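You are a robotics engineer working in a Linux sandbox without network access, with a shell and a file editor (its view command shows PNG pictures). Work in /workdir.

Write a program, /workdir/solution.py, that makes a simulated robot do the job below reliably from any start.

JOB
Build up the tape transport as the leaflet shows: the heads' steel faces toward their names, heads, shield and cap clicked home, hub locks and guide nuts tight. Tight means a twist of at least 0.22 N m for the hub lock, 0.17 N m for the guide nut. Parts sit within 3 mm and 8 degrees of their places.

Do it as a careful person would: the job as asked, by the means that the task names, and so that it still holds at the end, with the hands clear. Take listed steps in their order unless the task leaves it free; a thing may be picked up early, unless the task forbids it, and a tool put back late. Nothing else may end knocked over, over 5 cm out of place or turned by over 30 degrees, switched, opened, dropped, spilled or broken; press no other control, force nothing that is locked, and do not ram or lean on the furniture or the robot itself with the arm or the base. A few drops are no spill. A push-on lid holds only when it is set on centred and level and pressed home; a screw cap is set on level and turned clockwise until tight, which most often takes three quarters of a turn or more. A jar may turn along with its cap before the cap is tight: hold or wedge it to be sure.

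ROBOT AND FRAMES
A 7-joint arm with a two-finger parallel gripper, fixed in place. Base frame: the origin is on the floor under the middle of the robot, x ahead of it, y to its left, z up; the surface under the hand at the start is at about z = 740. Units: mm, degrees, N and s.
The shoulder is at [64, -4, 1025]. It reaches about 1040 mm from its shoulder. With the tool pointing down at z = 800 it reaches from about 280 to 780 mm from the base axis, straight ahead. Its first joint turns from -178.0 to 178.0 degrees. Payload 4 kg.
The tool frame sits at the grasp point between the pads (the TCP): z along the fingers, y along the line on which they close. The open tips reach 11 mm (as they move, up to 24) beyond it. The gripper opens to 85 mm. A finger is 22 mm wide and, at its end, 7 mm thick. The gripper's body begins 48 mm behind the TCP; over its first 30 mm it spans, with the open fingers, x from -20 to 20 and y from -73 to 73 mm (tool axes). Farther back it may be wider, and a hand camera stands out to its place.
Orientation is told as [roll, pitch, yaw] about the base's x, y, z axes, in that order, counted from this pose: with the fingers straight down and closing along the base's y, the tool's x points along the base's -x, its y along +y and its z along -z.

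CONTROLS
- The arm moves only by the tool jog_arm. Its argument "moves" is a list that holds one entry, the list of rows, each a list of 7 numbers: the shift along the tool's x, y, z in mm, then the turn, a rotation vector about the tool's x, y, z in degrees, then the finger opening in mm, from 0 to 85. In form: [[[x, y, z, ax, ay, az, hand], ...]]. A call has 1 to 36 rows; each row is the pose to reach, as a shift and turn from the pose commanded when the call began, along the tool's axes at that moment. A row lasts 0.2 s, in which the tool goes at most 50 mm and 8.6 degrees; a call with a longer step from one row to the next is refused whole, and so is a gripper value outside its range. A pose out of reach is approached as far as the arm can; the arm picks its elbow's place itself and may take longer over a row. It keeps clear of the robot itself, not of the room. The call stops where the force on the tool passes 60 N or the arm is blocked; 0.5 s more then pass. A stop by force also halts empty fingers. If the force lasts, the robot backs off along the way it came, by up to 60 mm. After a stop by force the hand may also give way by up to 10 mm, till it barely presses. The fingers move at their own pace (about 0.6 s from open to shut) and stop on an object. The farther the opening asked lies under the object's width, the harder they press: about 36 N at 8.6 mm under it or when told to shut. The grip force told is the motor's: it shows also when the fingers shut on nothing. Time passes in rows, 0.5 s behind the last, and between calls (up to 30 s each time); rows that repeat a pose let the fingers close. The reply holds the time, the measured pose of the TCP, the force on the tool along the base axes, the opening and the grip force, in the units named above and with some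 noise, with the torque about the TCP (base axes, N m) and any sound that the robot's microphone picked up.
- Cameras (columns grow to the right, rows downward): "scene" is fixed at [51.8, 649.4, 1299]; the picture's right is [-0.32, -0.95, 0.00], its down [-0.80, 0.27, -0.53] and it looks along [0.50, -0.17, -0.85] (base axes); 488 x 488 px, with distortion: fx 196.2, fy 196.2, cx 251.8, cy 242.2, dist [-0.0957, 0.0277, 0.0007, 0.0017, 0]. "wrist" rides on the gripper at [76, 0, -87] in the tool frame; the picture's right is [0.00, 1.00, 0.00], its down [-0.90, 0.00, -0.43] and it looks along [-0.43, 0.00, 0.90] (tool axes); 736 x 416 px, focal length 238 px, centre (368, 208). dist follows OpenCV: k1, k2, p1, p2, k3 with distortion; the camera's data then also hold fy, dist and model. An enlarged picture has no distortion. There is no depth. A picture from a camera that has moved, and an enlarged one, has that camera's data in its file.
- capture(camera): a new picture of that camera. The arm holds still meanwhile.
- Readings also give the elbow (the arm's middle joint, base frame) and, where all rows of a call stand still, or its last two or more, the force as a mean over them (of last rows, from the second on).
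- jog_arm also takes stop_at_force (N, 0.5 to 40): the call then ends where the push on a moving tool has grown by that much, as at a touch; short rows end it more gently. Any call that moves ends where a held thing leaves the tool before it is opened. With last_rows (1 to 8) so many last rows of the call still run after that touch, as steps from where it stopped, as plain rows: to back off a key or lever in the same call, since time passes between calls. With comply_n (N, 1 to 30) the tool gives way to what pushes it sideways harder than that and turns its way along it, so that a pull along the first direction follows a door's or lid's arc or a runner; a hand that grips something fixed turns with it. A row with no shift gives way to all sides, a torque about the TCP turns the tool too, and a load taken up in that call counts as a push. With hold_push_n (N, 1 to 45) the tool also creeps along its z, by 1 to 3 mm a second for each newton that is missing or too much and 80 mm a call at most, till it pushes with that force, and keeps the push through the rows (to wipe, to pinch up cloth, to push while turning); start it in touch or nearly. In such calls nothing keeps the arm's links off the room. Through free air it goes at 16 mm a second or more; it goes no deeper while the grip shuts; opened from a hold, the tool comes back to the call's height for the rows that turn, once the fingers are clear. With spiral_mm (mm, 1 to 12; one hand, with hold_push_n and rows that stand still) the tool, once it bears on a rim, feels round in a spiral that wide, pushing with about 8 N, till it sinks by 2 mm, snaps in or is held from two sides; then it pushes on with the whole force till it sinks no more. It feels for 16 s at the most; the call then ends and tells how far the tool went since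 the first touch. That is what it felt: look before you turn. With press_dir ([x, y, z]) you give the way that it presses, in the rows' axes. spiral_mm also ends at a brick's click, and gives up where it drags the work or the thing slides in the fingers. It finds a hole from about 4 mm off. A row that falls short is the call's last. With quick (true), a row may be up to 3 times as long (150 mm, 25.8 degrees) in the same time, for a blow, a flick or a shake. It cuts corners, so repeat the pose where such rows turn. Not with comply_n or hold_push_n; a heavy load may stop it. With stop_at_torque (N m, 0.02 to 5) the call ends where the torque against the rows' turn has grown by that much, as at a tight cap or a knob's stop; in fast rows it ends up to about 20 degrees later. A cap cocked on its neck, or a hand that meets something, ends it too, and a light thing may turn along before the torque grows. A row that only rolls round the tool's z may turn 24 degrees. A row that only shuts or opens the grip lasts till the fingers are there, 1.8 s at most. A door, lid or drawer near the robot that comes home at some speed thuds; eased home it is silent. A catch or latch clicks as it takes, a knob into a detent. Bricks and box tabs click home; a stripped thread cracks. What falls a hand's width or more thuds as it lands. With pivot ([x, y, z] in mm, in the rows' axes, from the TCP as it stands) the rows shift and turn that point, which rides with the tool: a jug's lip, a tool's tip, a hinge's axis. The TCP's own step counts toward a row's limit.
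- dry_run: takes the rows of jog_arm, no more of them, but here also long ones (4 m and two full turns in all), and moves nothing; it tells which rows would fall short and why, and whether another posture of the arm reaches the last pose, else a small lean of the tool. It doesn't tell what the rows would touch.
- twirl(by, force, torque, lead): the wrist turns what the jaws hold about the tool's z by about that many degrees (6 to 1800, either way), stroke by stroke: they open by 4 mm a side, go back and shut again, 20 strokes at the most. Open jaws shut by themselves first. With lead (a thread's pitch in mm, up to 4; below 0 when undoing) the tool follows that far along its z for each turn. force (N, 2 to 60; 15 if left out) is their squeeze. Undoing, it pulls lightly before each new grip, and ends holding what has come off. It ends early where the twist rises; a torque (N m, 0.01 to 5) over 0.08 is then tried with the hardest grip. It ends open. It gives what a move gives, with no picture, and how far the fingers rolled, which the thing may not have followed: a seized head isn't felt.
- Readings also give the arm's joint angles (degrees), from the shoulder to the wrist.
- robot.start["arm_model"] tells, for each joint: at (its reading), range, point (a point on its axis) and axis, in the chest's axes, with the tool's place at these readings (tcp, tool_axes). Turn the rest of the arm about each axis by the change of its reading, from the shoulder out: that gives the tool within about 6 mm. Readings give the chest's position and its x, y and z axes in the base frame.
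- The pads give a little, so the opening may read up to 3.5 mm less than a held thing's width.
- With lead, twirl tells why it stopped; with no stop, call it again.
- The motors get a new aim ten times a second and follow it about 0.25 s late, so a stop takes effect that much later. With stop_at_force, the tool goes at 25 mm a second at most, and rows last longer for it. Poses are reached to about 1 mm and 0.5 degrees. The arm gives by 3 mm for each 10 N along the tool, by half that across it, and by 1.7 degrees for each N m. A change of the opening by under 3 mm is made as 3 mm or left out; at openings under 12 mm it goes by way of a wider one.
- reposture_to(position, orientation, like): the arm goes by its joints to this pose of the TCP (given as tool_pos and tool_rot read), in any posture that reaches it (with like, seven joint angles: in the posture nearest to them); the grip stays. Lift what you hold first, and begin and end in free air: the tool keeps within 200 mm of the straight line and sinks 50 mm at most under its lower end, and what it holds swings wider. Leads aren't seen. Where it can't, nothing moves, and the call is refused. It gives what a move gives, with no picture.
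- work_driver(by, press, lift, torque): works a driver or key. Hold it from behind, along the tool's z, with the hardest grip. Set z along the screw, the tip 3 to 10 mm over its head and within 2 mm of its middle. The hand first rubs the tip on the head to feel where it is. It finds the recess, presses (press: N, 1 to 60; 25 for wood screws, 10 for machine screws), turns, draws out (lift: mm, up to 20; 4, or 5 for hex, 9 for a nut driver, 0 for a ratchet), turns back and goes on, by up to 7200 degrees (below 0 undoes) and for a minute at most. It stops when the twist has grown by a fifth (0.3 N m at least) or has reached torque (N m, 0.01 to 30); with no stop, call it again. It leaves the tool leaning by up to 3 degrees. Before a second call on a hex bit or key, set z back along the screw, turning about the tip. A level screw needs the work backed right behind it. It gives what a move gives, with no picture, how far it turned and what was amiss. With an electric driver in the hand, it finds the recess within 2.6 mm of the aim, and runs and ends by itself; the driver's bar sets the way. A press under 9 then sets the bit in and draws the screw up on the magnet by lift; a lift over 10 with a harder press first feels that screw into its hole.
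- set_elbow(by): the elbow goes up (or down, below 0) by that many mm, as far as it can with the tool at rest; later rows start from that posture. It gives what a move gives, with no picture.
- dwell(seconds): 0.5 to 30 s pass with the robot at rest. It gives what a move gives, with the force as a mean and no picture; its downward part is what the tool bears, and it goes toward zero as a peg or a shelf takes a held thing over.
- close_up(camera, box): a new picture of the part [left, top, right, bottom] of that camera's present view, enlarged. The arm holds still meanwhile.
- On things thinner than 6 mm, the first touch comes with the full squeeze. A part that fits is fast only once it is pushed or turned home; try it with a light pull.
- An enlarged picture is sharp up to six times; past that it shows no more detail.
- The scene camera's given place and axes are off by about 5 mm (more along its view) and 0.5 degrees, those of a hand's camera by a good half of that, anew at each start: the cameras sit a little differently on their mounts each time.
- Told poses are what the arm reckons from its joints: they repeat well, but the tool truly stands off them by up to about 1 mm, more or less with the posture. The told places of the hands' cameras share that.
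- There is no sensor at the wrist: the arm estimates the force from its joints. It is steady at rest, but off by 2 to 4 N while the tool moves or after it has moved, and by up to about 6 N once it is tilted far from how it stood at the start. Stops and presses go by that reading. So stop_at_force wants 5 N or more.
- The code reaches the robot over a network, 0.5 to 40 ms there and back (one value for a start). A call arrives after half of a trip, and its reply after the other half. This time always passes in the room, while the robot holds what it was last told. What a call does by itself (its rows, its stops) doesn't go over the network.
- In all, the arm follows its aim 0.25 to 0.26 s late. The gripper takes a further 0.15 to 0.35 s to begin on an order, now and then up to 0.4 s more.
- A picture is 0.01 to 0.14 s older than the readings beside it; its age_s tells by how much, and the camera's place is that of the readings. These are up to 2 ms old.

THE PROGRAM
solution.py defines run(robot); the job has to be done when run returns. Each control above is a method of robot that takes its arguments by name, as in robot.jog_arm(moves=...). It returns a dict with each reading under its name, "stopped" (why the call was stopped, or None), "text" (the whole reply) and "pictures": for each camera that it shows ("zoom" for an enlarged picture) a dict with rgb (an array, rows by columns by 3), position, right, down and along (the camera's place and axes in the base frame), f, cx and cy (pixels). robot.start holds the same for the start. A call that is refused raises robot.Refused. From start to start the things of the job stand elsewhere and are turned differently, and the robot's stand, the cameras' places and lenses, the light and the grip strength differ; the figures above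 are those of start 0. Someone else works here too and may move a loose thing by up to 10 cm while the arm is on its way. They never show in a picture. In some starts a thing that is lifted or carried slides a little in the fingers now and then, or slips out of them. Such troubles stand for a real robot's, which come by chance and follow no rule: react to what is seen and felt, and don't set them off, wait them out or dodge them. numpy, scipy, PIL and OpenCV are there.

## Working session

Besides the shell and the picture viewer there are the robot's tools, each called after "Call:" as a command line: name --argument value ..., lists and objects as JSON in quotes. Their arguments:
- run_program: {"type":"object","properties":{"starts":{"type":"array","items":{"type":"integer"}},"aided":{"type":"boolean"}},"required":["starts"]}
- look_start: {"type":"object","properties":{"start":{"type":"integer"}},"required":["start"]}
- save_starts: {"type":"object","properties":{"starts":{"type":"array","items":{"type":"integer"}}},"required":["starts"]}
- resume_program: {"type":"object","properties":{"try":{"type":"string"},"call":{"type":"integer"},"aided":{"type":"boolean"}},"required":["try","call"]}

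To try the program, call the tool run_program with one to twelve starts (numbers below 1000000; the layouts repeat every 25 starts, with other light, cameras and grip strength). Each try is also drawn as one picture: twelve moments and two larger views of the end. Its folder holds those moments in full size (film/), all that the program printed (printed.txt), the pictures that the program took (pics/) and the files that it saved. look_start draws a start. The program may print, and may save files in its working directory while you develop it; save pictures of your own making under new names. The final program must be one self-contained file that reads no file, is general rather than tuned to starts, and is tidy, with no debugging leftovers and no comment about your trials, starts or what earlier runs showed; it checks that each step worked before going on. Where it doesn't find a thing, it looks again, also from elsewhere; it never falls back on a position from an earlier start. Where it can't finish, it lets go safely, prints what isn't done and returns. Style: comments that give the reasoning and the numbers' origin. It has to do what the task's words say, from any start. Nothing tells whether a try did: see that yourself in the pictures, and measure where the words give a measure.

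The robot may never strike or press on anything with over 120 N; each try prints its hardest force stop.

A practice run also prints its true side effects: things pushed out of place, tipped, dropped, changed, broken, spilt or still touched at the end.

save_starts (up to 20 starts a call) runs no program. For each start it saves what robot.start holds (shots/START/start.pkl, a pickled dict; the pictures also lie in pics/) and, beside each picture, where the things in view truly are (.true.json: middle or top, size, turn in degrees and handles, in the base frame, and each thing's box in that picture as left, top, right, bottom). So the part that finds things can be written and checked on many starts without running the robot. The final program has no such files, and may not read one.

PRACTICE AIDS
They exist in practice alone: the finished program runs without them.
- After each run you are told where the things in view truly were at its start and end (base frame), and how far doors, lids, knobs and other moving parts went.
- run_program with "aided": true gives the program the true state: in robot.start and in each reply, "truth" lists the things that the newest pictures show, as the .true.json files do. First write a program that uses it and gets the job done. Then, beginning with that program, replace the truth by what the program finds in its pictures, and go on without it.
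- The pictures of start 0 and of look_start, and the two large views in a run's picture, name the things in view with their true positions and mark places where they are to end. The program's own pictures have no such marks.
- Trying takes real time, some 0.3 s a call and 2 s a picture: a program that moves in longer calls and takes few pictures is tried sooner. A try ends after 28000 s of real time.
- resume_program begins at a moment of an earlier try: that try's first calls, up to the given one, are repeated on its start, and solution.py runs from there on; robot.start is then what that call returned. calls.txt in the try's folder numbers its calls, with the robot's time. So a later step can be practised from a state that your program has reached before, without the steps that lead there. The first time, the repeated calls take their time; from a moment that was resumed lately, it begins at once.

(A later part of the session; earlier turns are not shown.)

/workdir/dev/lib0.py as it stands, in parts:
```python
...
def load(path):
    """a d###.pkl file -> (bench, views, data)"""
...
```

Call:
run_program --starts '[147,148,149,125,126,127,128,129,130,131]'

```text
start 147: the program ran to its end; ended at 1942 s after 675 calls; force stops 0; side effects: none; picture: runs/063_start147/film.png
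truly, at the start (base frame, mm): transport deck middle [424.0, 410.0, 794.0], turned -45.0 degrees; reel table middle [311.0, 658.0, 758.0], turned -45.0 degrees; hub adaptor middle [249.0, 756.0, 763.0], turned -33.0 degrees; guide flange middle [233.0, 540.0, 752.0], turned 47.0 degrees; guide flange middle [240.0, 617.0, 752.0], turned -127.0 degrees; guide sleeve middle [37.0, 642.0, 756.0], turned -34.0 degrees; reel table middle [700.0, 336.0, 758.0], turned -48.0 degrees; hub adaptor middle [762.0, 36.0, 755.0], turned 19.0 degrees; guide flange middle [641.0, 272.0, 752.0], turned 118.0 degrees; guide flange middle [779.0, 160.0, 752.0], turned -140.0 degrees; guide sleeve middle [598.0, 194.0, 756.0], turned -48.0 degrees; pinch roller middle [689.0, 104.0, 756.0], turned -46.0 degrees; hub lock middle [149.0, 712.0, 756.0], turned -59.0 degrees; guide nut middle [150.0, 586.0, 754.0], turned 109.0 degrees; hub lock middle [834.0, 189.0, 754.0], turned 46.0 degrees; guide nut middle [748.0, 250.0, 754.0], turned -172.0 degrees
truly, at the end (base frame, mm): transport deck middle [424.0, 410.0, 794.0], turned -45.0 degrees; reel table middle [400.0, 528.0, 801.0], turned -60.0 degrees; hub adaptor middle [400.0, 528.0, 812.0], turned -48.0 degrees; guide flange middle [284.0, 480.0, 820.0], turned -142.0 degrees; reel table middle [542.0, 387.0, 801.0], turned -32.0 degrees; hub adaptor middle [542.0, 387.0, 812.0], turned 64.0 degrees; guide flange middle [494.0, 271.0, 796.0], turned 117.0 degrees; guide flange middle [494.0, 270.0, 820.0], turned -125.0 degrees; guide sleeve middle [494.0, 271.0, 808.0], turned -34.0 degrees; pinch roller middle [416.0, 286.0, 801.0], turned -16.0 degrees; hub lock middle [400.0, 528.0, 835.0], turned -122.0 degrees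; guide nut middle [284.0, 480.0, 830.0], turned 73.0 degrees; hub lock middle [542.0, 386.0, 835.0], turned 22.0 degrees; guide nut middle [494.0, 270.0, 830.0], turned -174.0 degrees; head shield middle [396.0, 396.0, 828.0], turned 135.0 degrees; roller cap middle [416.0, 286.0, 816.0], turned -66.0 degrees
Setback: the reel table slipped out
Setback: the hand was stopped on its way down
Setback: the play head is not on its seat
All parts are fitted.

start 148: the program ran to its end; ended at 1696 s after 580 calls; force stops 0; side effects: none; picture: runs/063_start148/film.png
truly, at the start (base frame, mm): transport deck middle [490.0, -60.0, 794.0], turned -90.0 degrees; reel table middle [533.0, 192.0, 758.0], turned 7.0 degrees; hub adaptor middle [585.0, 312.0, 763.0], turned -90.0 degrees; guide flange middle [562.0, 413.0, 744.0], turned 144.0 degrees; guide flange middle [357.0, 385.0, 750.0], turned 107.0 degrees; guide sleeve middle [495.0, 269.0, 756.0], turned 161.0 degrees; reel table middle [585.0, -315.0, 758.0], turned -90.0 degrees; hub adaptor middle [669.0, -452.0, 760.0], turned 111.0 degrees; guide flange middle [369.0, -327.0, 752.0], turned 162.0 degrees; guide flange middle [502.0, -349.0, 752.0], turned -138.0 degrees; guide sleeve middle [579.0, -442.0, 756.0], turned -12.0 degrees; pinch roller middle [689.0, -338.0, 748.0], turned 86.0 degrees; hub lock middle [422.0, 328.0, 756.0], turned -43.0 degrees; guide nut middle [429.0, 211.0, 754.0], turned 49.0 degrees; hub lock middle [487.0, -403.0, 756.0], turned 8.0 degrees; guide nut middle [490.0, -511.0, 751.0], turned 69.0 degrees
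truly, at the end (base frame, mm): transport deck middle [490.0, -60.0, 794.0], turned -90.0 degrees; reel table middle [556.0, 40.0, 801.0], turned -9.0 degrees; hub adaptor middle [556.0, 40.0, 812.0], turned -120.0 degrees; guide flange middle [440.0, 88.0, 820.0], turned 80.0 degrees; guide flange middle [440.0, 88.0, 796.0], turned 29.0 degrees; guide sleeve middle [441.0, 88.0, 808.0], turned 146.0 degrees; reel table middle [556.0, -160.0, 801.0], turned -75.0 degrees; hub adaptor middle [556.0, -160.0, 812.0], turned 54.0 degrees; guide flange middle [441.0, -208.0, 796.0], turned 176.0 degrees; guide flange middle [441.0, -208.0, 820.0], turned -124.0 degrees; pinch roller middle [397.0, -142.0, 801.0], turned 161.0 degrees; hub lock middle [556.0, 40.0, 835.0], turned -112.0 degrees; guide nut middle [440.0, 88.0, 830.0], turned 19.0 degrees; hub lock middle [556.0, -160.0, 835.0], turned 26.0 degrees; guide nut middle [440.0, -208.0, 830.0], turned 35.0 degrees; black erase head middle [459.0, -8.0, 804.0], turned -90.0 degrees
All parts are fitted.

start 149: the program ran to its end; ended at 1782 s after 610 calls; force stops 0; side effects: none; picture: runs/063_start149/film.png
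truly, at the start (base frame, mm): transport deck middle [424.0, 410.0, 794.0], turned -45.0 degrees; reel table middle [311.0, 658.0, 758.0], turned -45.0 degrees; hub adaptor middle [246.0, 768.0, 763.0], turned 59.0 degrees; guide flange middle [263.0, 581.0, 752.0], turned -45.0 degrees; guide flange middle [85.0, 697.0, 751.0], turned -136.0 degrees; guide sleeve middle [182.0, 556.0, 756.0], turned 173.0 degrees; reel table middle [668.0, 282.0, 758.0], turned -134.0 degrees; hub adaptor middle [869.0, 166.0, 755.0], turned 151.0 degrees; guide flange middle [560.0, 27.0, 749.0], turned -29.0 degrees; guide flange middle [810.0, 105.0, 744.0], turned -5.0 degrees; guide sleeve middle [720.0, 116.0, 756.0], turned 81.0 degrees; pinch roller middle [718.0, -8.0, 748.0], turned -59.0 degrees; hub lock middle [135.0, 620.0, 756.0], turned -165.0 degrees; guide nut middle [45.0, 605.0, 754.0], turned -112.0 degrees; hub lock middle [809.0, 286.0, 748.0], turned -34.0 degrees; guide nut middle [669.0, 156.0, 754.0], turned -45.0 degrees
truly, at the end (base frame, mm): transport deck middle [424.0, 410.0, 794.0], turned -45.0 degrees; reel table middle [400.0, 528.0, 801.0], turned -60.0 degrees; hub adaptor middle [400.0, 528.0, 812.0], turned 44.0 degrees; guide flange middle [284.0, 480.0, 820.0], turned -135.0 degrees; reel table middle [542.0, 386.0, 801.0], turned -119.0 degrees; hub adaptor middle [542.0, 387.0, 812.0], turned 135.0 degrees; guide flange middle [494.0, 271.0, 796.0], turned -41.0 degrees; guide flange middle [494.0, 271.0, 820.0], turned 10.0 degrees; guide sleeve middle [494.0, 271.0, 808.0], turned 96.0 degrees; pinch roller middle [416.0, 286.0, 801.0], turned -14.0 degrees; hub lock middle [400.0, 528.0, 835.0], turned 153.0 degrees; guide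 nut middle [284.0, 480.0, 830.0], turned -74.0 degrees; hub lock middle [542.0, 386.0, 835.0], turned -19.0 degrees; guide nut middle [494.0, 270.0, 830.0], turned -49.0 degrees; head shield middle [396.0, 396.0, 828.0], turned -45.0 degrees; roller cap middle [416.0, 286.0, 816.0], turned -36.0 degrees
All parts are fitted.

start 125: the program ran to its end; ended at 1974 s after 707 calls; force stops 0; side effects: none; picture: runs/063_start125/film.png
truly, at the start (base frame, mm): transport deck middle [389.0, 375.0, 794.0], turned -45.0 degrees; reel table middle [276.0, 622.0, 758.0], turned -45.0 degrees; hub adaptor middle [186.0, 725.0, 763.0], turned 64.0 degrees; guide flange middle [214.0, 521.0, 752.0], turned -33.0 degrees; guide flange middle [178.0, 595.0, 752.0], turned -45.0 degrees; guide sleeve middle [143.0, 517.0, 756.0], turned 53.0 degrees; reel table middle [636.0, 262.0, 758.0], turned -45.0 degrees; hub adaptor middle [719.0, 179.0, 763.0], turned -45.0 degrees; guide flange middle [744.0, 322.0, 744.0], turned 88.0 degrees; guide flange middle [576.0, 130.0, 752.0], turned 172.0 degrees; guide sleeve middle [771.0, 274.0, 748.0], turned -89.0 degrees; pinch roller middle [636.0, 97.0, 756.0], turned -109.0 degrees; hub lock middle [141.0, 637.0, 756.0], turned -75.0 degrees; guide nut middle [18.0, 602.0, 754.0], turned -110.0 degrees; hub lock middle [713.0, 78.0, 756.0], turned -19.0 degrees; guide nut middle [787.0, 143.0, 752.0], turned -101.0 degrees
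truly, at the end (base frame, mm): transport deck middle [389.0, 375.0, 794.0], turned -45.0 degrees; reel table middle [365.0, 493.0, 801.0], turned -60.0 degrees; hub adaptor middle [366.0, 493.0, 812.0], turned 49.0 degrees; guide flange middle [249.0, 445.0, 796.0], turned -77.0 degrees; guide flange middle [249.0, 445.0, 820.0], turned -60.0 degrees; reel table middle [507.0, 352.0, 801.0], turned -30.0 degrees; hub adaptor middle [507.0, 352.0, 812.0], turned -17.0 degrees; guide flange middle [459.0, 236.0, 820.0], turned 58.0 degrees; guide flange middle [459.0, 235.0, 796.0], turned -173.0 degrees; guide sleeve middle [459.0, 235.0, 808.0], turned -134.0 degrees; pinch roller middle [381.0, 251.0, 801.0], turned -79.0 degrees; hub lock middle [365.0, 493.0, 835.0], turned -118.0 degrees; guide nut middle [249.0, 445.0, 830.0], turned -82.0 degrees; hub lock middle [507.0, 351.0, 835.0], turned 13.0 degrees; guide nut middle [458.0, 235.0, 830.0], turned -2.0 degrees; head shield middle [361.0, 361.0, 828.0], turned -45.0 degrees
Setback: the hub adaptor has moved
Setback: the hub adaptor is not where it was
Setback: the erase head slipped out
All parts are fitted.

start 126: the program ran to its end; ended at 1781 s after 617 calls; force stops 0; side effects: none; picture: runs/063_start126/film.png
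truly, at the start (base frame, mm): transport deck middle [490.0, 40.0, 794.0], turned -90.0 degrees; reel table middle [585.0, 295.0, 758.0], turned -90.0 degrees; hub adaptor middle [555.0, 491.0, 761.0], turned -99.0 degrees; guide flange middle [497.0, 275.0, 752.0], turned -90.0 degrees; guide flange middle [459.0, 370.0, 752.0], turned 44.0 degrees; guide sleeve middle [439.0, 310.0, 756.0], turned -90.0 degrees; reel table middle [585.0, -215.0, 758.0], turned -90.0 degrees; hub adaptor middle [585.0, -332.0, 763.0], turned -90.0 degrees; guide flange middle [450.0, -182.0, 752.0], turned 138.0 degrees; guide flange middle [423.0, -451.0, 744.0], turned -46.0 degrees; guide sleeve middle [573.0, -421.0, 750.0], turned -175.0 degrees; pinch roller middle [439.0, -240.0, 756.0], turned -20.0 degrees; hub lock middle [346.0, 479.0, 756.0], turned 153.0 degrees; guide nut middle [458.0, 479.0, 754.0], turned -93.0 degrees; hub lock middle [506.0, -246.0, 756.0], turned 88.0 degrees; guide nut middle [657.0, -329.0, 750.0], turned -76.0 degrees
truly, at the end (base frame, mm): transport deck middle [490.0, 40.0, 794.0], turned -90.0 degrees; reel table middle [556.0, 140.0, 801.0], turned -105.0 degrees; hub adaptor middle [556.0, 140.0, 812.0], turned -112.0 degrees; guide flange middle [440.0, 188.0, 796.0], turned -90.0 degrees; guide flange middle [440.0, 188.0, 820.0], turned 30.0 degrees; reel table middle [556.0, -60.0, 801.0], turned -60.0 degrees; hub adaptor middle [556.0, -59.0, 812.0], turned -60.0 degrees; guide flange middle [441.0, -108.0, 796.0], turned -162.0 degrees; guide flange middle [441.0, -108.0, 820.0], turned -16.0 degrees; pinch roller middle [397.0, -42.0, 801.0], turned -4.0 degrees; hub lock middle [556.0, -60.0, 835.0], turned 76.0 degrees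; guide nut middle [440.0, 188.0, 830.0], turned -130.0 degrees; hub lock middle [556.0, 140.0, 835.0], turned 108.0 degrees; guide nut middle [440.0, -108.0, 830.0], turned -113.0 degrees; black erase head middle [459.0, 91.0, 804.0], turned -90.0 degrees; red record head middle [459.0, 49.0, 803.0], turned -90.0 degrees
All parts are fitted.

start 127: the program ran to its end; ended at 1915 s after 680 calls; force stops 0; side effects: none; picture: runs/063_start127/film.png
truly, at the start (base frame, mm): transport deck middle [435.0, 342.0, 791.0], turned 45.0 degrees; reel table middle [311.0, 587.0, 758.0], turned -45.0 degrees; hub adaptor middle [248.0, 670.0, 763.0], turned -33.0 degrees; guide flange middle [264.0, 480.0, 752.0], turned -126.0 degrees; guide flange middle [129.0, 580.0, 752.0], turned 144.0 degrees; guide sleeve middle [208.0, 588.0, 756.0], turned 171.0 degrees; reel table middle [670.0, 307.0, 758.0], turned 36.0 degrees; hub adaptor middle [754.0, 144.0, 763.0], turned -45.0 degrees; guide flange middle [589.0, 223.0, 752.0], turned 126.0 degrees; guide flange middle [880.0, 136.0, 744.0], turned 154.0 degrees; guide sleeve middle [840.0, 205.0, 748.0], turned -118.0 degrees; pinch roller middle [648.0, 37.0, 756.0], turned 144.0 degrees; hub lock middle [39.0, 550.0, 756.0], turned -28.0 degrees; guide nut middle [172.0, 622.0, 754.0], turned -158.0 degrees; hub lock middle [787.0, 25.0, 748.0], turned -57.0 degrees; guide nut middle [775.0, 219.0, 751.0], turned 47.0 degrees
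truly, at the end (base frame, mm): transport deck middle [436.0, 343.0, 791.0], turned 45.0 degrees; reel table middle [319.0, 320.0, 800.0], turned -60.0 degrees; hub adaptor middle [319.0, 320.0, 811.0], turned -122.0 degrees; guide flange middle [576.0, 412.0, 790.0], turned -142.0 degrees; guide flange middle [366.0, 204.0, 820.0], turned -3.0 degrees; guide sleeve middle [366.0, 203.0, 808.0], turned 51.0 degrees; reel table middle [461.0, 461.0, 796.0], turned 51.0 degrees; hub adaptor middle [461.0, 461.0, 807.0], turned -15.0 degrees; guide flange middle [366.0, 203.0, 796.0], turned 54.0 degrees; guide flange middle [577.0, 412.0, 814.0], turned -148.0 degrees; pinch roller middle [561.0, 334.0, 796.0], turned 144.0 degrees; hub lock middle [319.0, 320.0, 834.0], turned 0.0 degrees; guide nut middle [577.0, 412.0, 824.0], turned 153.0 degrees; hub lock middle [461.0, 461.0, 830.0], turned -33.0 degrees; guide nut middle [367.0, 204.0, 830.0], turned 89.0 degrees; black erase head middle [421.0, 285.0, 801.0], turned 44.0 degrees
Setback: the shield has moved
Setback: the shield is not where it was
Setback: the guide nut slipped out
All parts are fitted.

start 128: the program ran to its end; ended at 1946 s after 670 calls; force stops 0; side effects: none; picture: runs/063_start128/film.png
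truly, at the start (base frame, mm): transport deck middle [424.0, 410.0, 794.0], turned -45.0 degrees; reel table middle [327.0, 670.0, 758.0], turned 44.0 degrees; hub adaptor middle [220.0, 802.0, 763.0], turned 73.0 degrees; guide flange middle [233.0, 532.0, 752.0], turned -96.0 degrees; guide flange middle [213.0, 631.0, 752.0], turned -45.0 degrees; guide sleeve middle [197.0, 565.0, 756.0], turned -45.0 degrees; reel table middle [672.0, 297.0, 758.0], turned -45.0 degrees; hub adaptor middle [743.0, 190.0, 763.0], turned 62.0 degrees; guide flange middle [593.0, 218.0, 752.0], turned -166.0 degrees; guide flange middle [848.0, 228.0, 748.0], turned 59.0 degrees; guide sleeve middle [617.0, 142.0, 756.0], turned 90.0 degrees; pinch roller middle [665.0, 108.0, 756.0], turned -118.0 degrees; hub lock middle [261.0, 726.0, 756.0], turned 34.0 degrees; guide nut middle [41.0, 643.0, 754.0], turned 28.0 degrees; hub lock middle [774.0, 52.0, 748.0], turned 5.0 degrees; guide nut middle [834.0, 149.0, 746.0], turned 105.0 degrees
truly, at the end (base frame, mm): transport deck middle [425.0, 410.0, 794.0], turned -45.0 degrees; reel table middle [401.0, 528.0, 801.0], turned 29.0 degrees; hub adaptor middle [401.0, 528.0, 812.0], turned 103.0 degrees; reel table middle [542.0, 387.0, 801.0], turned -30.0 degrees; hub adaptor middle [542.0, 387.0, 812.0], turned 92.0 degrees; guide flange middle [494.0, 270.0, 796.0], turned -151.0 degrees; guide flange middle [495.0, 271.0, 820.0], turned 134.0 degrees; guide sleeve middle [494.0, 270.0, 808.0], turned 95.0 degrees; pinch roller middle [416.0, 286.0, 801.0], turned -87.0 degrees; hub lock middle [400.0, 528.0, 835.0], turned 6.0 degrees; guide nut middle [285.0, 480.0, 830.0], turned 56.0 degrees; hub lock middle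 [542.0, 387.0, 835.0], turned 26.0 degrees; guide nut middle [494.0, 271.0, 830.0], turned 143.0 degrees; black erase head middle [366.0, 425.0, 803.0], turned -45.0 degrees; head shield middle [396.0, 396.0, 828.0], turned 135.0 degrees; roller cap middle [416.0, 286.0, 816.0], turned -141.0 degrees
All parts are fitted.

start 129: the program ran to its end; ended at 1949 s after 671 calls; force stops 0; side effects: none; picture: runs/063_start129/film.png
truly, at the start (base frame, mm): transport deck middle [495.0, 340.0, 794.0], turned -45.0 degrees; reel table middle [382.0, 587.0, 758.0], turned -45.0 degrees; hub adaptor middle [274.0, 687.0, 763.0], turned 154.0 degrees; guide flange middle [318.0, 491.0, 752.0], turned 140.0 degrees; guide flange middle [252.0, 472.0, 752.0], turned -161.0 degrees; guide sleeve middle [184.0, 576.0, 756.0], turned 21.0 degrees; reel table middle [742.0, 226.0, 758.0], turned -45.0 degrees; hub adaptor middle [922.0, 160.0, 760.0], turned -9.0 degrees; guide flange middle [596.0, -8.0, 749.0], turned -128.0 degrees; guide flange middle [819.0, -14.0, 744.0], turned 146.0 degrees; guide sleeve middle [728.0, -2.0, 756.0], turned -30.0 degrees; pinch roller middle [817.0, 104.0, 756.0], turned -118.0 degrees; hub lock middle [157.0, 631.0, 755.0], turned 20.0 degrees; guide nut middle [284.0, 566.0, 754.0], turned -63.0 degrees; hub lock middle [673.0, 113.0, 756.0], turned 8.0 degrees; guide nut middle [768.0, 81.0, 754.0], turned -125.0 degrees
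truly, at the end (base frame, mm): transport deck middle [495.0, 340.0, 794.0], turned -45.0 degrees; reel table middle [472.0, 457.0, 801.0], turned -60.0 degrees; hub adaptor middle [472.0, 457.0, 812.0], turned 121.0 degrees; guide flange middle [356.0, 409.0, 796.0], turned 126.0 degrees; guide flange middle [356.0, 409.0, 820.0], turned -132.0 degrees; reel table middle [613.0, 316.0, 801.0], turned -30.0 degrees; hub adaptor middle [613.0, 316.0, 812.0], turned -34.0 degrees; guide flange middle [565.0, 200.0, 796.0], turned -129.0 degrees; guide flange middle [565.0, 200.0, 820.0], turned 161.0 degrees; guide sleeve middle [565.0, 200.0, 808.0], turned -18.0 degrees; pinch roller middle [487.0, 216.0, 801.0], turned -42.0 degrees; hub lock middle [471.0, 457.0, 835.0], turned -88.0 degrees; guide nut middle [355.0, 409.0, 830.0], turned -98.0 degrees; hub lock middle [613.0, 316.0, 835.0], turned 10.0 degrees; guide nut middle [565.0, 200.0, 830.0], turned -122.0 degrees; head shield middle [467.0, 326.0, 828.0], turned -45.0 degrees
Setback: the pinch roller slipped out
All parts are fitted.

start 130: the program ran to its end; ended at 2097 s after 737 calls; force stops 0; side effects: none; picture: runs/063_start130/film.png
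truly, at the start (base frame, mm): transport deck middle [452.0, 344.0, 791.0], turned -128.0 degrees; reel table middle [346.0, 552.0, 758.0], turned -45.0 degrees; hub adaptor middle [266.0, 650.0, 763.0], turned -58.0 degrees; guide flange middle [304.0, 464.0, 752.0], turned 148.0 degrees; guide flange middle [216.0, 507.0, 752.0], turned -84.0 degrees; guide sleeve middle [207.0, 438.0, 756.0], turned 127.0 degrees; reel table middle [707.0, 191.0, 758.0], turned -45.0 degrees; hub adaptor middle [790.0, 108.0, 763.0], turned -45.0 degrees; guide flange middle [754.0, 294.0, 744.0], turned -138.0 degrees; guide flange middle [723.0, 52.0, 752.0], turned 6.0 degrees; guide sleeve middle [901.0, 136.0, 748.0], turned -120.0 degrees; pinch roller middle [757.0, -77.0, 748.0], turned -37.0 degrees; hub lock middle [177.0, 614.0, 756.0], turned -107.0 degrees; guide nut middle [108.0, 581.0, 753.0], turned -64.0 degrees; hub lock middle [822.0, -37.0, 748.0], turned -84.0 degrees; guide nut middle [665.0, 29.0, 754.0], turned -45.0 degrees
truly, at the end (base frame, mm): transport deck middle [454.0, 345.0, 791.0], turned -128.0 degrees; reel table middle [445.0, 225.0, 800.0], turned -72.0 degrees; hub adaptor middle [445.0, 226.0, 811.0], turned -96.0 degrees; guide flange middle [505.0, 492.0, 790.0], turned 141.0 degrees; guide flange middle [323.0, 258.0, 796.0], turned -107.0 degrees; guide sleeve middle [505.0, 492.0, 802.0], turned 132.0 degrees; reel table middle [567.0, 384.0, 795.0], turned -22.0 degrees; hub adaptor middle [568.0, 384.0, 806.0], turned -22.0 degrees; guide flange middle [505.0, 493.0, 814.0], turned -114.0 degrees; guide flange middle [324.0, 259.0, 820.0], turned 58.0 degrees; pinch roller middle [329.0, 337.0, 800.0], turned -45.0 degrees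; hub lock middle [568.0, 384.0, 829.0], turned -158.0 degrees; guide nut middle [505.0, 493.0, 824.0], turned -160.0 degrees; hub lock middle [445.0, 226.0, 834.0], turned -14.0 degrees; guide nut middle [324.0, 259.0, 831.0], turned -29.0 degrees; black erase head middle [462.0, 405.0, 799.0], turned -128.0 degrees
Setback: the reel table slipped out
Setback: the reel table has moved
Setback: the reel table is not where it was
All parts are fitted.

start 131: the program ran to its end; ended at 2035 s after 714 calls; force stops 0; side effects: none; picture: runs/063_start131/film.png
truly, at the start (base frame, mm): transport deck middle [495.0, 269.0, 794.0], turned -45.0 degrees; reel table middle [382.0, 516.0, 758.0], turned -45.0 degrees; hub adaptor middle [300.0, 630.0, 763.0], turned 83.0 degrees; guide flange middle [334.0, 440.0, 752.0], turned -45.0 degrees; guide flange middle [284.0, 489.0, 752.0], turned -45.0 degrees; guide sleeve middle [268.0, 424.0, 756.0], turned -45.0 degrees; reel table middle [742.0, 156.0, 758.0], turned -45.0 degrees; hub adaptor middle [889.0, 42.0, 763.0], turned -42.0 degrees; guide flange middle [520.0, -3.0, 749.0], turned -52.0 degrees; guide flange middle [864.0, 181.0, 744.0], turned -180.0 degrees; guide sleeve middle [824.0, -51.0, 750.0], turned 52.0 degrees; pinch roller middle [749.0, 22.0, 756.0], turned 37.0 degrees; hub lock middle [203.0, 545.0, 756.0], turned 132.0 degrees; guide nut middle [161.0, 567.0, 752.0], turned 49.0 degrees; hub lock middle [798.0, -133.0, 748.0], turned 20.0 degrees; guide nut middle [703.0, 65.0, 754.0], turned -142.0 degrees
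truly, at the end (base frame, mm): transport deck middle [495.0, 269.0, 794.0], turned -45.0 degrees; reel table middle [471.0, 387.0, 801.0], turned -60.0 degrees; hub adaptor middle [472.0, 386.0, 812.0], turned 53.0 degrees; guide flange middle [355.0, 339.0, 796.0], turned -60.0 degrees; guide flange middle [355.0, 338.0, 820.0], turned -61.0 degrees; reel table middle [612.0, 245.0, 801.0], turned -30.0 degrees; hub adaptor middle [612.0, 245.0, 812.0], turned 38.0 degrees; guide flange middle [565.0, 129.0, 796.0], turned -81.0 degrees; guide flange middle [565.0, 129.0, 820.0], turned 121.0 degrees; pinch roller middle [487.0, 145.0, 801.0], turned 53.0 degrees; hub lock middle [471.0, 386.0, 835.0], turned 59.0 degrees; guide nut middle [355.0, 338.0, 830.0], turned 3.0 degrees; hub lock middle [613.0, 245.0, 835.0], turned 43.0 degrees; guide nut middle [565.0, 129.0, 830.0], turned -147.0 degrees; head shield middle [467.0, 255.0, 828.0], turned -45.0 degrees; roller cap middle [487.0, 145.0, 816.0], turned -126.0 degrees
Setback: the hub adaptor slipped out
Setback: the hub adaptor is not where it was
Setback: the hub adaptor slipped out
Setback: the shield slipped out
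All parts are fitted.
```

```bash
cd /workdir; cat dev/headcheck.py; for s in -52 -10 32; do SX=$s python3 dev/headcheck.py view/h$s.png runs/063_*; done; python3 - <<'EOF'
import cv2,numpy as np
ims=[cv2.imread(f'/workdir/view/h{s}.png') for s in (-52,-10,32)]
print([i.shape for i in ims])
EOF
grep -h -c . runs/063_*/log.txt; grep SETBACK runs/063_*/log.txt | cut -c1-220; cat view/t4_0.txt | tail -60
```

```text
"""The last close-ups aimed at the play head's seat before the shield goes on: headcheck.py out run_dir[:x,y,yaw]..."""
import sys,glob,json,os,cv2,numpy as np
def deck_of(run):
    if ':' in run:
        x,y,yaw=map(float,run.split(':')[1].split(',')); return np.array([x,y,788.3]),yaw
    s=int(run.split('start')[-1])%25
    t=json.load(open(f'shots/{s}/pics/000_scene.true.json'))
    d=[x for x in t['things'] if x['name']=='transport deck'][0]
    return np.array(d['centre'][:2]+[788.3]),d['yaw']
def proj(c,P):
    d=P-np.array(c['position']); z=d@np.array(c['along'])
    return np.c_[c['cx']+c['f']*(d@np.array(c['right']))/z,c['cy']+c['f']*(d@np.array(c['down']))/z]
tiles=[]
for arg in sys.argv[2:]:
    run=arg.split(':')[0]
    p,yaw=deck_of(arg); a=np.radians(yaw); R=np.array([[np.cos(a),-np.sin(a),0],[np.sin(a),np.cos(a),0],[0,0,1]])
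    hits=[]
    for f in sorted(glob.glob(run+'/pics/*_zoom.json'),key=lambda f:int(os.path.basename(f).split('_')[0])):
        c=json.load(open(f))
        u,v=proj(c,np.array([[float(os.environ.get('SX',32)),-29,15.]])@R.T+p)[0]
        if abs(u-368)<35 and abs(v-208)<35 and c['f']>600: hits.append(f)
    print(run,[os.path.basename(h)[:3] for h in hits])
    for f in hits[-2:]:
        t=cv2.imread(f[:-4]+'png'); t=np.clip(t*(215/np.percentile(t,98)),0,255).astype(np.uint8)
        cv2.putText(t,run.split('_')[-1],(5,36),0,1.3,(0,255,255),3)
        tiles.append(cv2.resize(t,None,fx=.52,fy=.52,interpolation=cv2.INTER_AREA))
while len(tiles)%4: tiles.append(np.zeros_like(tiles[0]))
cv2.imwrite(sys.argv[1],np.vstack([np.hstack(tiles[i:i+4]) for i in range(0,len(tiles),4)]))
runs/063_start125 ['337', '339']
runs/063_start126 ['277', '279']
runs/063_start127 ['288', '290']
runs/063_start128 ['309', '311']
runs/063_start129 ['294', '298']
runs/063_start130 ['361', '363']
runs/063_start131 ['341', '345']
runs/063_start147 ['281', '285']
runs/063_start148 ['265', '269']
runs/063_start149 ['263', '268']
runs/063_start125 ['365', '369']
runs/063_start126 ['323', '325']
runs/063_start127 ['337', '339']
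runs/063_start128 ['364', '368']
runs/063_start129 ['343', '347']
runs/063_start130 ['432', '434']
runs/063_start131 ['394', '396']
runs/063_start147 ['341', '343']
runs/063_start148 ['292', '294']
runs/063_start149 ['328', '332']
runs/063_start125 ['432', '434']
runs/063_start126 ['352', '354']
runs/063_start127 ['395', '398']
runs/063_start128 ['418', '420']
runs/063_start129 ['399', '403']
runs/063_start130 ['420', '477', '479']
runs/063_start131 ['442', '444']
runs/063_start147 ['384', '386', '389', '391', '431', '433']
runs/063_start148 ['318', '320']
runs/063_start149 ['355', '357']
[(1080, 1532, 3), (1080, 1532, 3), (1080, 1532, 3)]
346
301
324
313
321
353
332
319
277
294
runs/063_start125/log.txt:SETBACK the hub adaptor has moved t=281 call=113 F=[ 1.  -3.6  2.4] w=65.3  [720.1 180.7 820.7] 
runs/063_start125/log.txt:SETBACK the hub adaptor is not where it was t=288 call=118 F=[ 2.6 -3.  -1. ] w=85.2  [698.1 180.5 845.8] 
runs/063_start125/log.txt:SETBACK the erase head slipped out t=678 call=225 F=[ 0.5 -1.9  0.6] w=14.5 stopped in row 5: the held thing left the tool; the commanded pose is now t [ 82.3 655.6 882.6] 
runs/063_start127/log.txt:SETBACK the shield has moved t=945 call=363 F=[0.5 1.  0.7] w=49.2  [542.9  86.7 812. ] 
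runs/063_start127/log.txt:SETBACK the shield is not where it was t=954 call=368 F=[-1.3 -1.3  0.5] w=85.2  [544.   81.3 837.6] 
runs/063_start127/log.txt:SETBACK the guide nut slipped out t=1316 call=551 F=[-2.  -0.3  0. ] w=15.1 stopped in row 5: the held thing left the tool; the commanded pose is now t [780.7 225.4 796.8] 
runs/063_start129/log.txt:SETBACK the pinch roller slipped out t=1852 call=620 F=[-0.9 -1.4 -0.2] w=26.7 stopped in row 7: the held thing left the tool; the commanded pose is now t [735.2 152.9 879. ] heard: thud
runs/063_start130/log.txt:SETBACK the reel table slipped out t=243 call=78 F=[-0.4  0.8 -0.1] w=23.2 stopped in row 5: the held thing left the tool; the commanded pose is now t [707.5 192.1 805. ] 
runs/063_start130/log.txt:SETBACK the reel table has moved t=313 call=111 F=[-0.3  0.6  1.8] w=47.1  [346.1 551.4 818.7] 
runs/063_start130/log.txt:SETBACK the reel table is not where it was t=320 call=116 F=[ 0.4 -0.1  1.6] w=85.1  [338.6 530.4 840.2] 
runs/063_start131/log.txt:SETBACK the hub adaptor slipped out t=372 call=148 F=[ 2.1  0.7 -1.9] w=41.6 stopped in row 5: the held thing left the tool; the commanded pose is now t [861.1  72.9 888.7] 
runs/063_start131/log.txt:SETBACK the hub adaptor is not where it was t=390 call=157 F=[3.3 1.1 0. ] w=85.2  [852.7  21.5 836.6] 
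runs/063_start131/log.txt:SETBACK the hub adaptor slipped out t=423 call=173 F=[ 1.3  0.5 -2.4] w=40.8 stopped in row 4: the held thing left the tool; the commanded pose is now t [898.1   4.6 886. ] 
runs/063_start131/log.txt:SETBACK the shield slipped out t=1109 call=414 F=[ 0.3  2.4 -0.8] w=23.2 stopped in row 6: the held thing left the tool; the commanded pose is now t [587.   85.6 874.4] heard: thud
runs/063_start147/log.txt:SETBACK the reel table slipped out t=143 call=49 F=[-0.3 -1.9  2.1] w=23.1 stopped in row 4: the held thing left the tool; the commanded pose is now t [322.3 643.2 887.2] 
runs/063_start147/log.txt:SETBACK the hand was stopped on its way down t=931 call=339 F=[ 1.  -1.   0.2] w=15.2 stopped in row 5: the held thing left the tool; the commanded pose is now t [435.6 353.9 839. ] 
runs/063_start147/log.txt:SETBACK the play head is not on its seat t=941 call=345 F=[-0.3 -0.6  0.2] w=85.1  [404.9 354.6 885.4] 
062_start22 43 [] {}
062_start23 74 [('record head', 0.41)] {'play head': 1}
062_start24 70 [('guide flange', 0.54), ('erase head', 0.44), ('cap', 0.51)] {'play head': 1}
062_start48 69 [('record head', 0.43)] {'play head': 1}
062_start49 69 [('cap', 0.53)] {'play head': 1}
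059_start120 37 [('cap', 0.54)] {}
059_start114 40 [('guide sleeve', 0.57), ('cap', 0.56)] {}
059_start113 35 [('hub lock', 0.54)] {}
059_start112 44 [('erase head', 0.48), ('guide nut', 0.57), ('guide sleeve', 0.55)] {}
059_start111 47 [('play head', 0.44)] {}
059_start110 55 [('record head', 0.48), ('erase head', 0.46)] {}
059_start109 248 [('guide flange', 0.57), ('guide flange', 0.53), ('cap', 0.52), ('guide sleeve', 0.46)] {}
060_start108 190 [] {}
059_start107 238 [] {}
059_start106 97 [('guide sleeve', 0.57), ('guide flange', 0.56), ('guide sleeve', 0.54), ('record head', 0.34), ('cap', 0.44)] {'erase head': 1}
060_start105 72 [('cap', 0.55), ('record head', 0.45), ('erase head', 0.29)] {}
060_start103 55 [('cap', 0.57), ('play head', 0.44), ('record head', 0.43)] {}
060_start102 47 [('play head', 0.45), ('cap', 0.5)] {}
060_start101 51 [('erase head', 0.48), ('record head', 0.46), ('guide sleeve', 0.49), ('cap', 0.48)] {}
060_start100 65 [('cap', 0.57), ('guide flange', 0.54), ('hub lock', 0.52)] {}
055_start91 76 [('cap', 0.54)] {}
054_start87 110 [('guide sleeve', 0.5)] {}
056_start83 141 [] {}
054_start82 129 [('guide flange', 0.53), ('guide sleeve', 0.5)] {}
054_start81 92 [('guide flange', 0.57), ('guide sleeve', 0.56), ('record head', 0.43), ('guide sleeve', 0.49), ('cap', 0.46)] {}
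056_start80 87 [] {'erase head': 1}
054_start79 65 [] {}
056_start78 69 [('guide sleeve', 0.57), ('record head', 0.47), ('cap', 0.56)] {}
056_start77 53 [('play head', 0.44), ('cap', 0.38)] {}
056_start76 49 [('cap', 0.56), ('record head', 0.45), ('hub lock', 0.47)] {}
056_start75 43 [('record head', 0.47), ('cap', 0.42)] {}
056_start70 40 [('cap', 0.54)] {}
056_start69 68 [('record head', 0.47), ('pinch roller', 0.49), ('cap', 0.49)] {}
053_start68 52 [('cap', 0.57), ('record head', 0.46)] {}
056_start67 57 [] {}
056_start65 44 [('cap', 0.56)] {}
054_start64 49 [('cap', 0.54)] {}
053_start63 61 [('guide flange', 0.54), ('hub lock', 0.53), ('guide nut', 0.47)] {}
053_start62 51 [('cap', 0.56), ('guide sleeve', 0.55)] {'hub lock': 1}
053_start61 50 [('record head', 0.45), ('erase head', 0.44), ('play head', 0.43)] {}
053_start60 44 [] {}
053_start59 46 [('guide flange', 0.57), ('guide flange', 0.5), ('guide sleeve', 0.38)] {}
055_start58 49 [] {}
053_start57 40 [('guide sleeve', 0.57)] {}
055_start55 47 [('erase head', 0.28)] {}
```

View /workdir/view/h32.png

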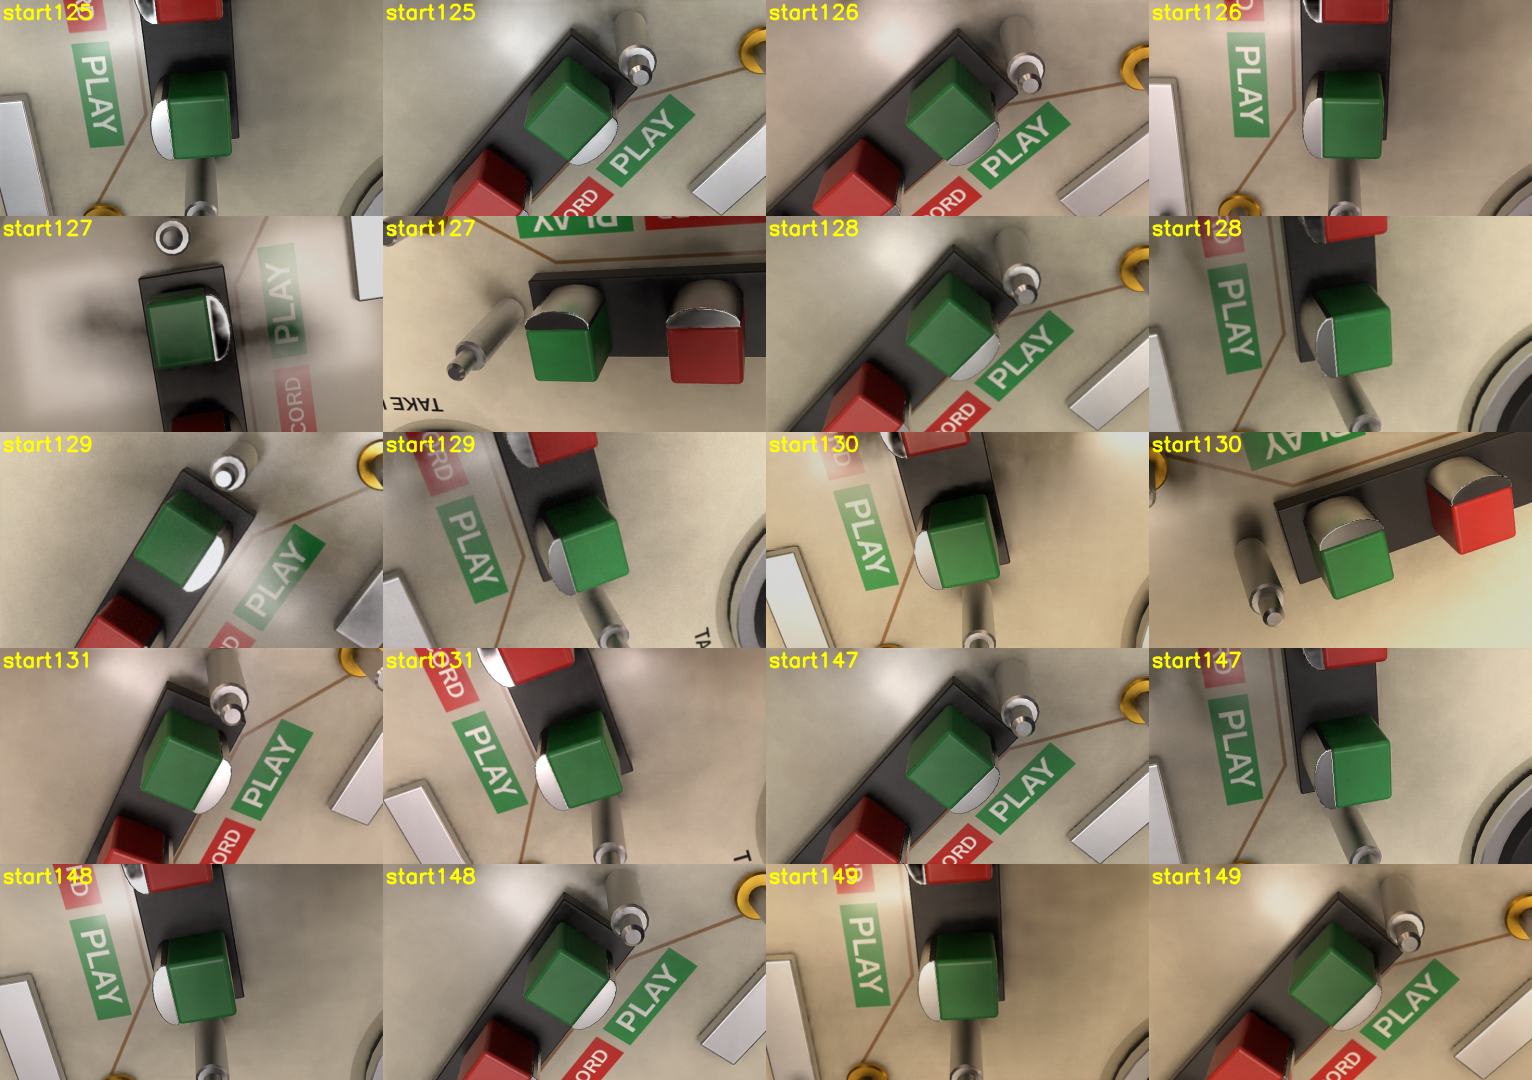

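```bash
cd /workdir; cat > dev/heads3.py <<'EOF'
"""erase, record and play head as last seen from close, turned so that the names lie below: heads3.py out run_dirs..."""
import sys,glob,json,os,cv2,numpy as np
def deck_of(run):
    s=int(run.split('start')[-1])%25
    t=json.load(open(f'shots/{s}/pics/000_scene.true.json'))
    d=[x for x in t['things'] if x['name']=='transport deck'][0]
    return np.array(d['centre'][:2]+[788.3]),d['yaw']
def proj(c,P):
    d=P-np.array(c['position']); z=d@np.array(c['along'])
    return np.stack([c['cx']+c['f']*(d@np.array(c['right']))/z,c['cy']+c['f']*(d@np.array(c['down']))/z],-1)
tiles=[]
for run in sys.argv[2:]:
    p,yaw=deck_of(run); a=np.radians(yaw); R=np.array([[np.cos(a),-np.sin(a),0],[np.sin(a),np.cos(a),0],[0,0,1]])
    files=sorted(glob.glob(run+'/pics/*_zoom.json'),key=lambda f:int(os.path.basename(f).split('_')[0])); cams=[json.load(open(f)) for f in files]
    for sx in (-52,-10,32):
        hits=[(f,c) for f,c in zip(files,cams) if c['f']>600 and np.abs(proj(c,np.array([sx,-29,15.])@R.T+p)-(368,208)).max()<35][-2:]
        t=np.zeros((170,150,3),np.uint8)
        if hits:
            f,c=min(hits,key=lambda h:h[1]['along'][2]-0.5*np.array(h[1]['along'])@R[:,1])
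            x,y=np.meshgrid((np.arange(150)-75)/2.6+sx,-(np.arange(170)-60)/2.6-30)
            m=proj(c,np.dstack([x,y,0*x+22])@R.T+p).astype(np.float32)
            im=cv2.GaussianBlur(cv2.imread(f[:-4]+'png'),(0,0),1); t=cv2.remap(im,m,None,cv2.INTER_LINEAR); t=np.clip(t*(215/np.percentile(t,98)),0,255).astype(np.uint8)
        if sx==-52: cv2.putText(t,run.split('start')[-1],(2,14),0,.55,(0,255,255),2)
        tiles.append(t)
while len(tiles)%9: tiles.append(np.zeros_like(tiles[0]))
cv2.imwrite(sys.argv[1],np.vstack([np.hstack(tiles[i:i+9]) for i in range(0,len(tiles),9)]))
EOF
python3 dev/heads3.py view/a.png runs/063_*
```

```text
(no output)
```

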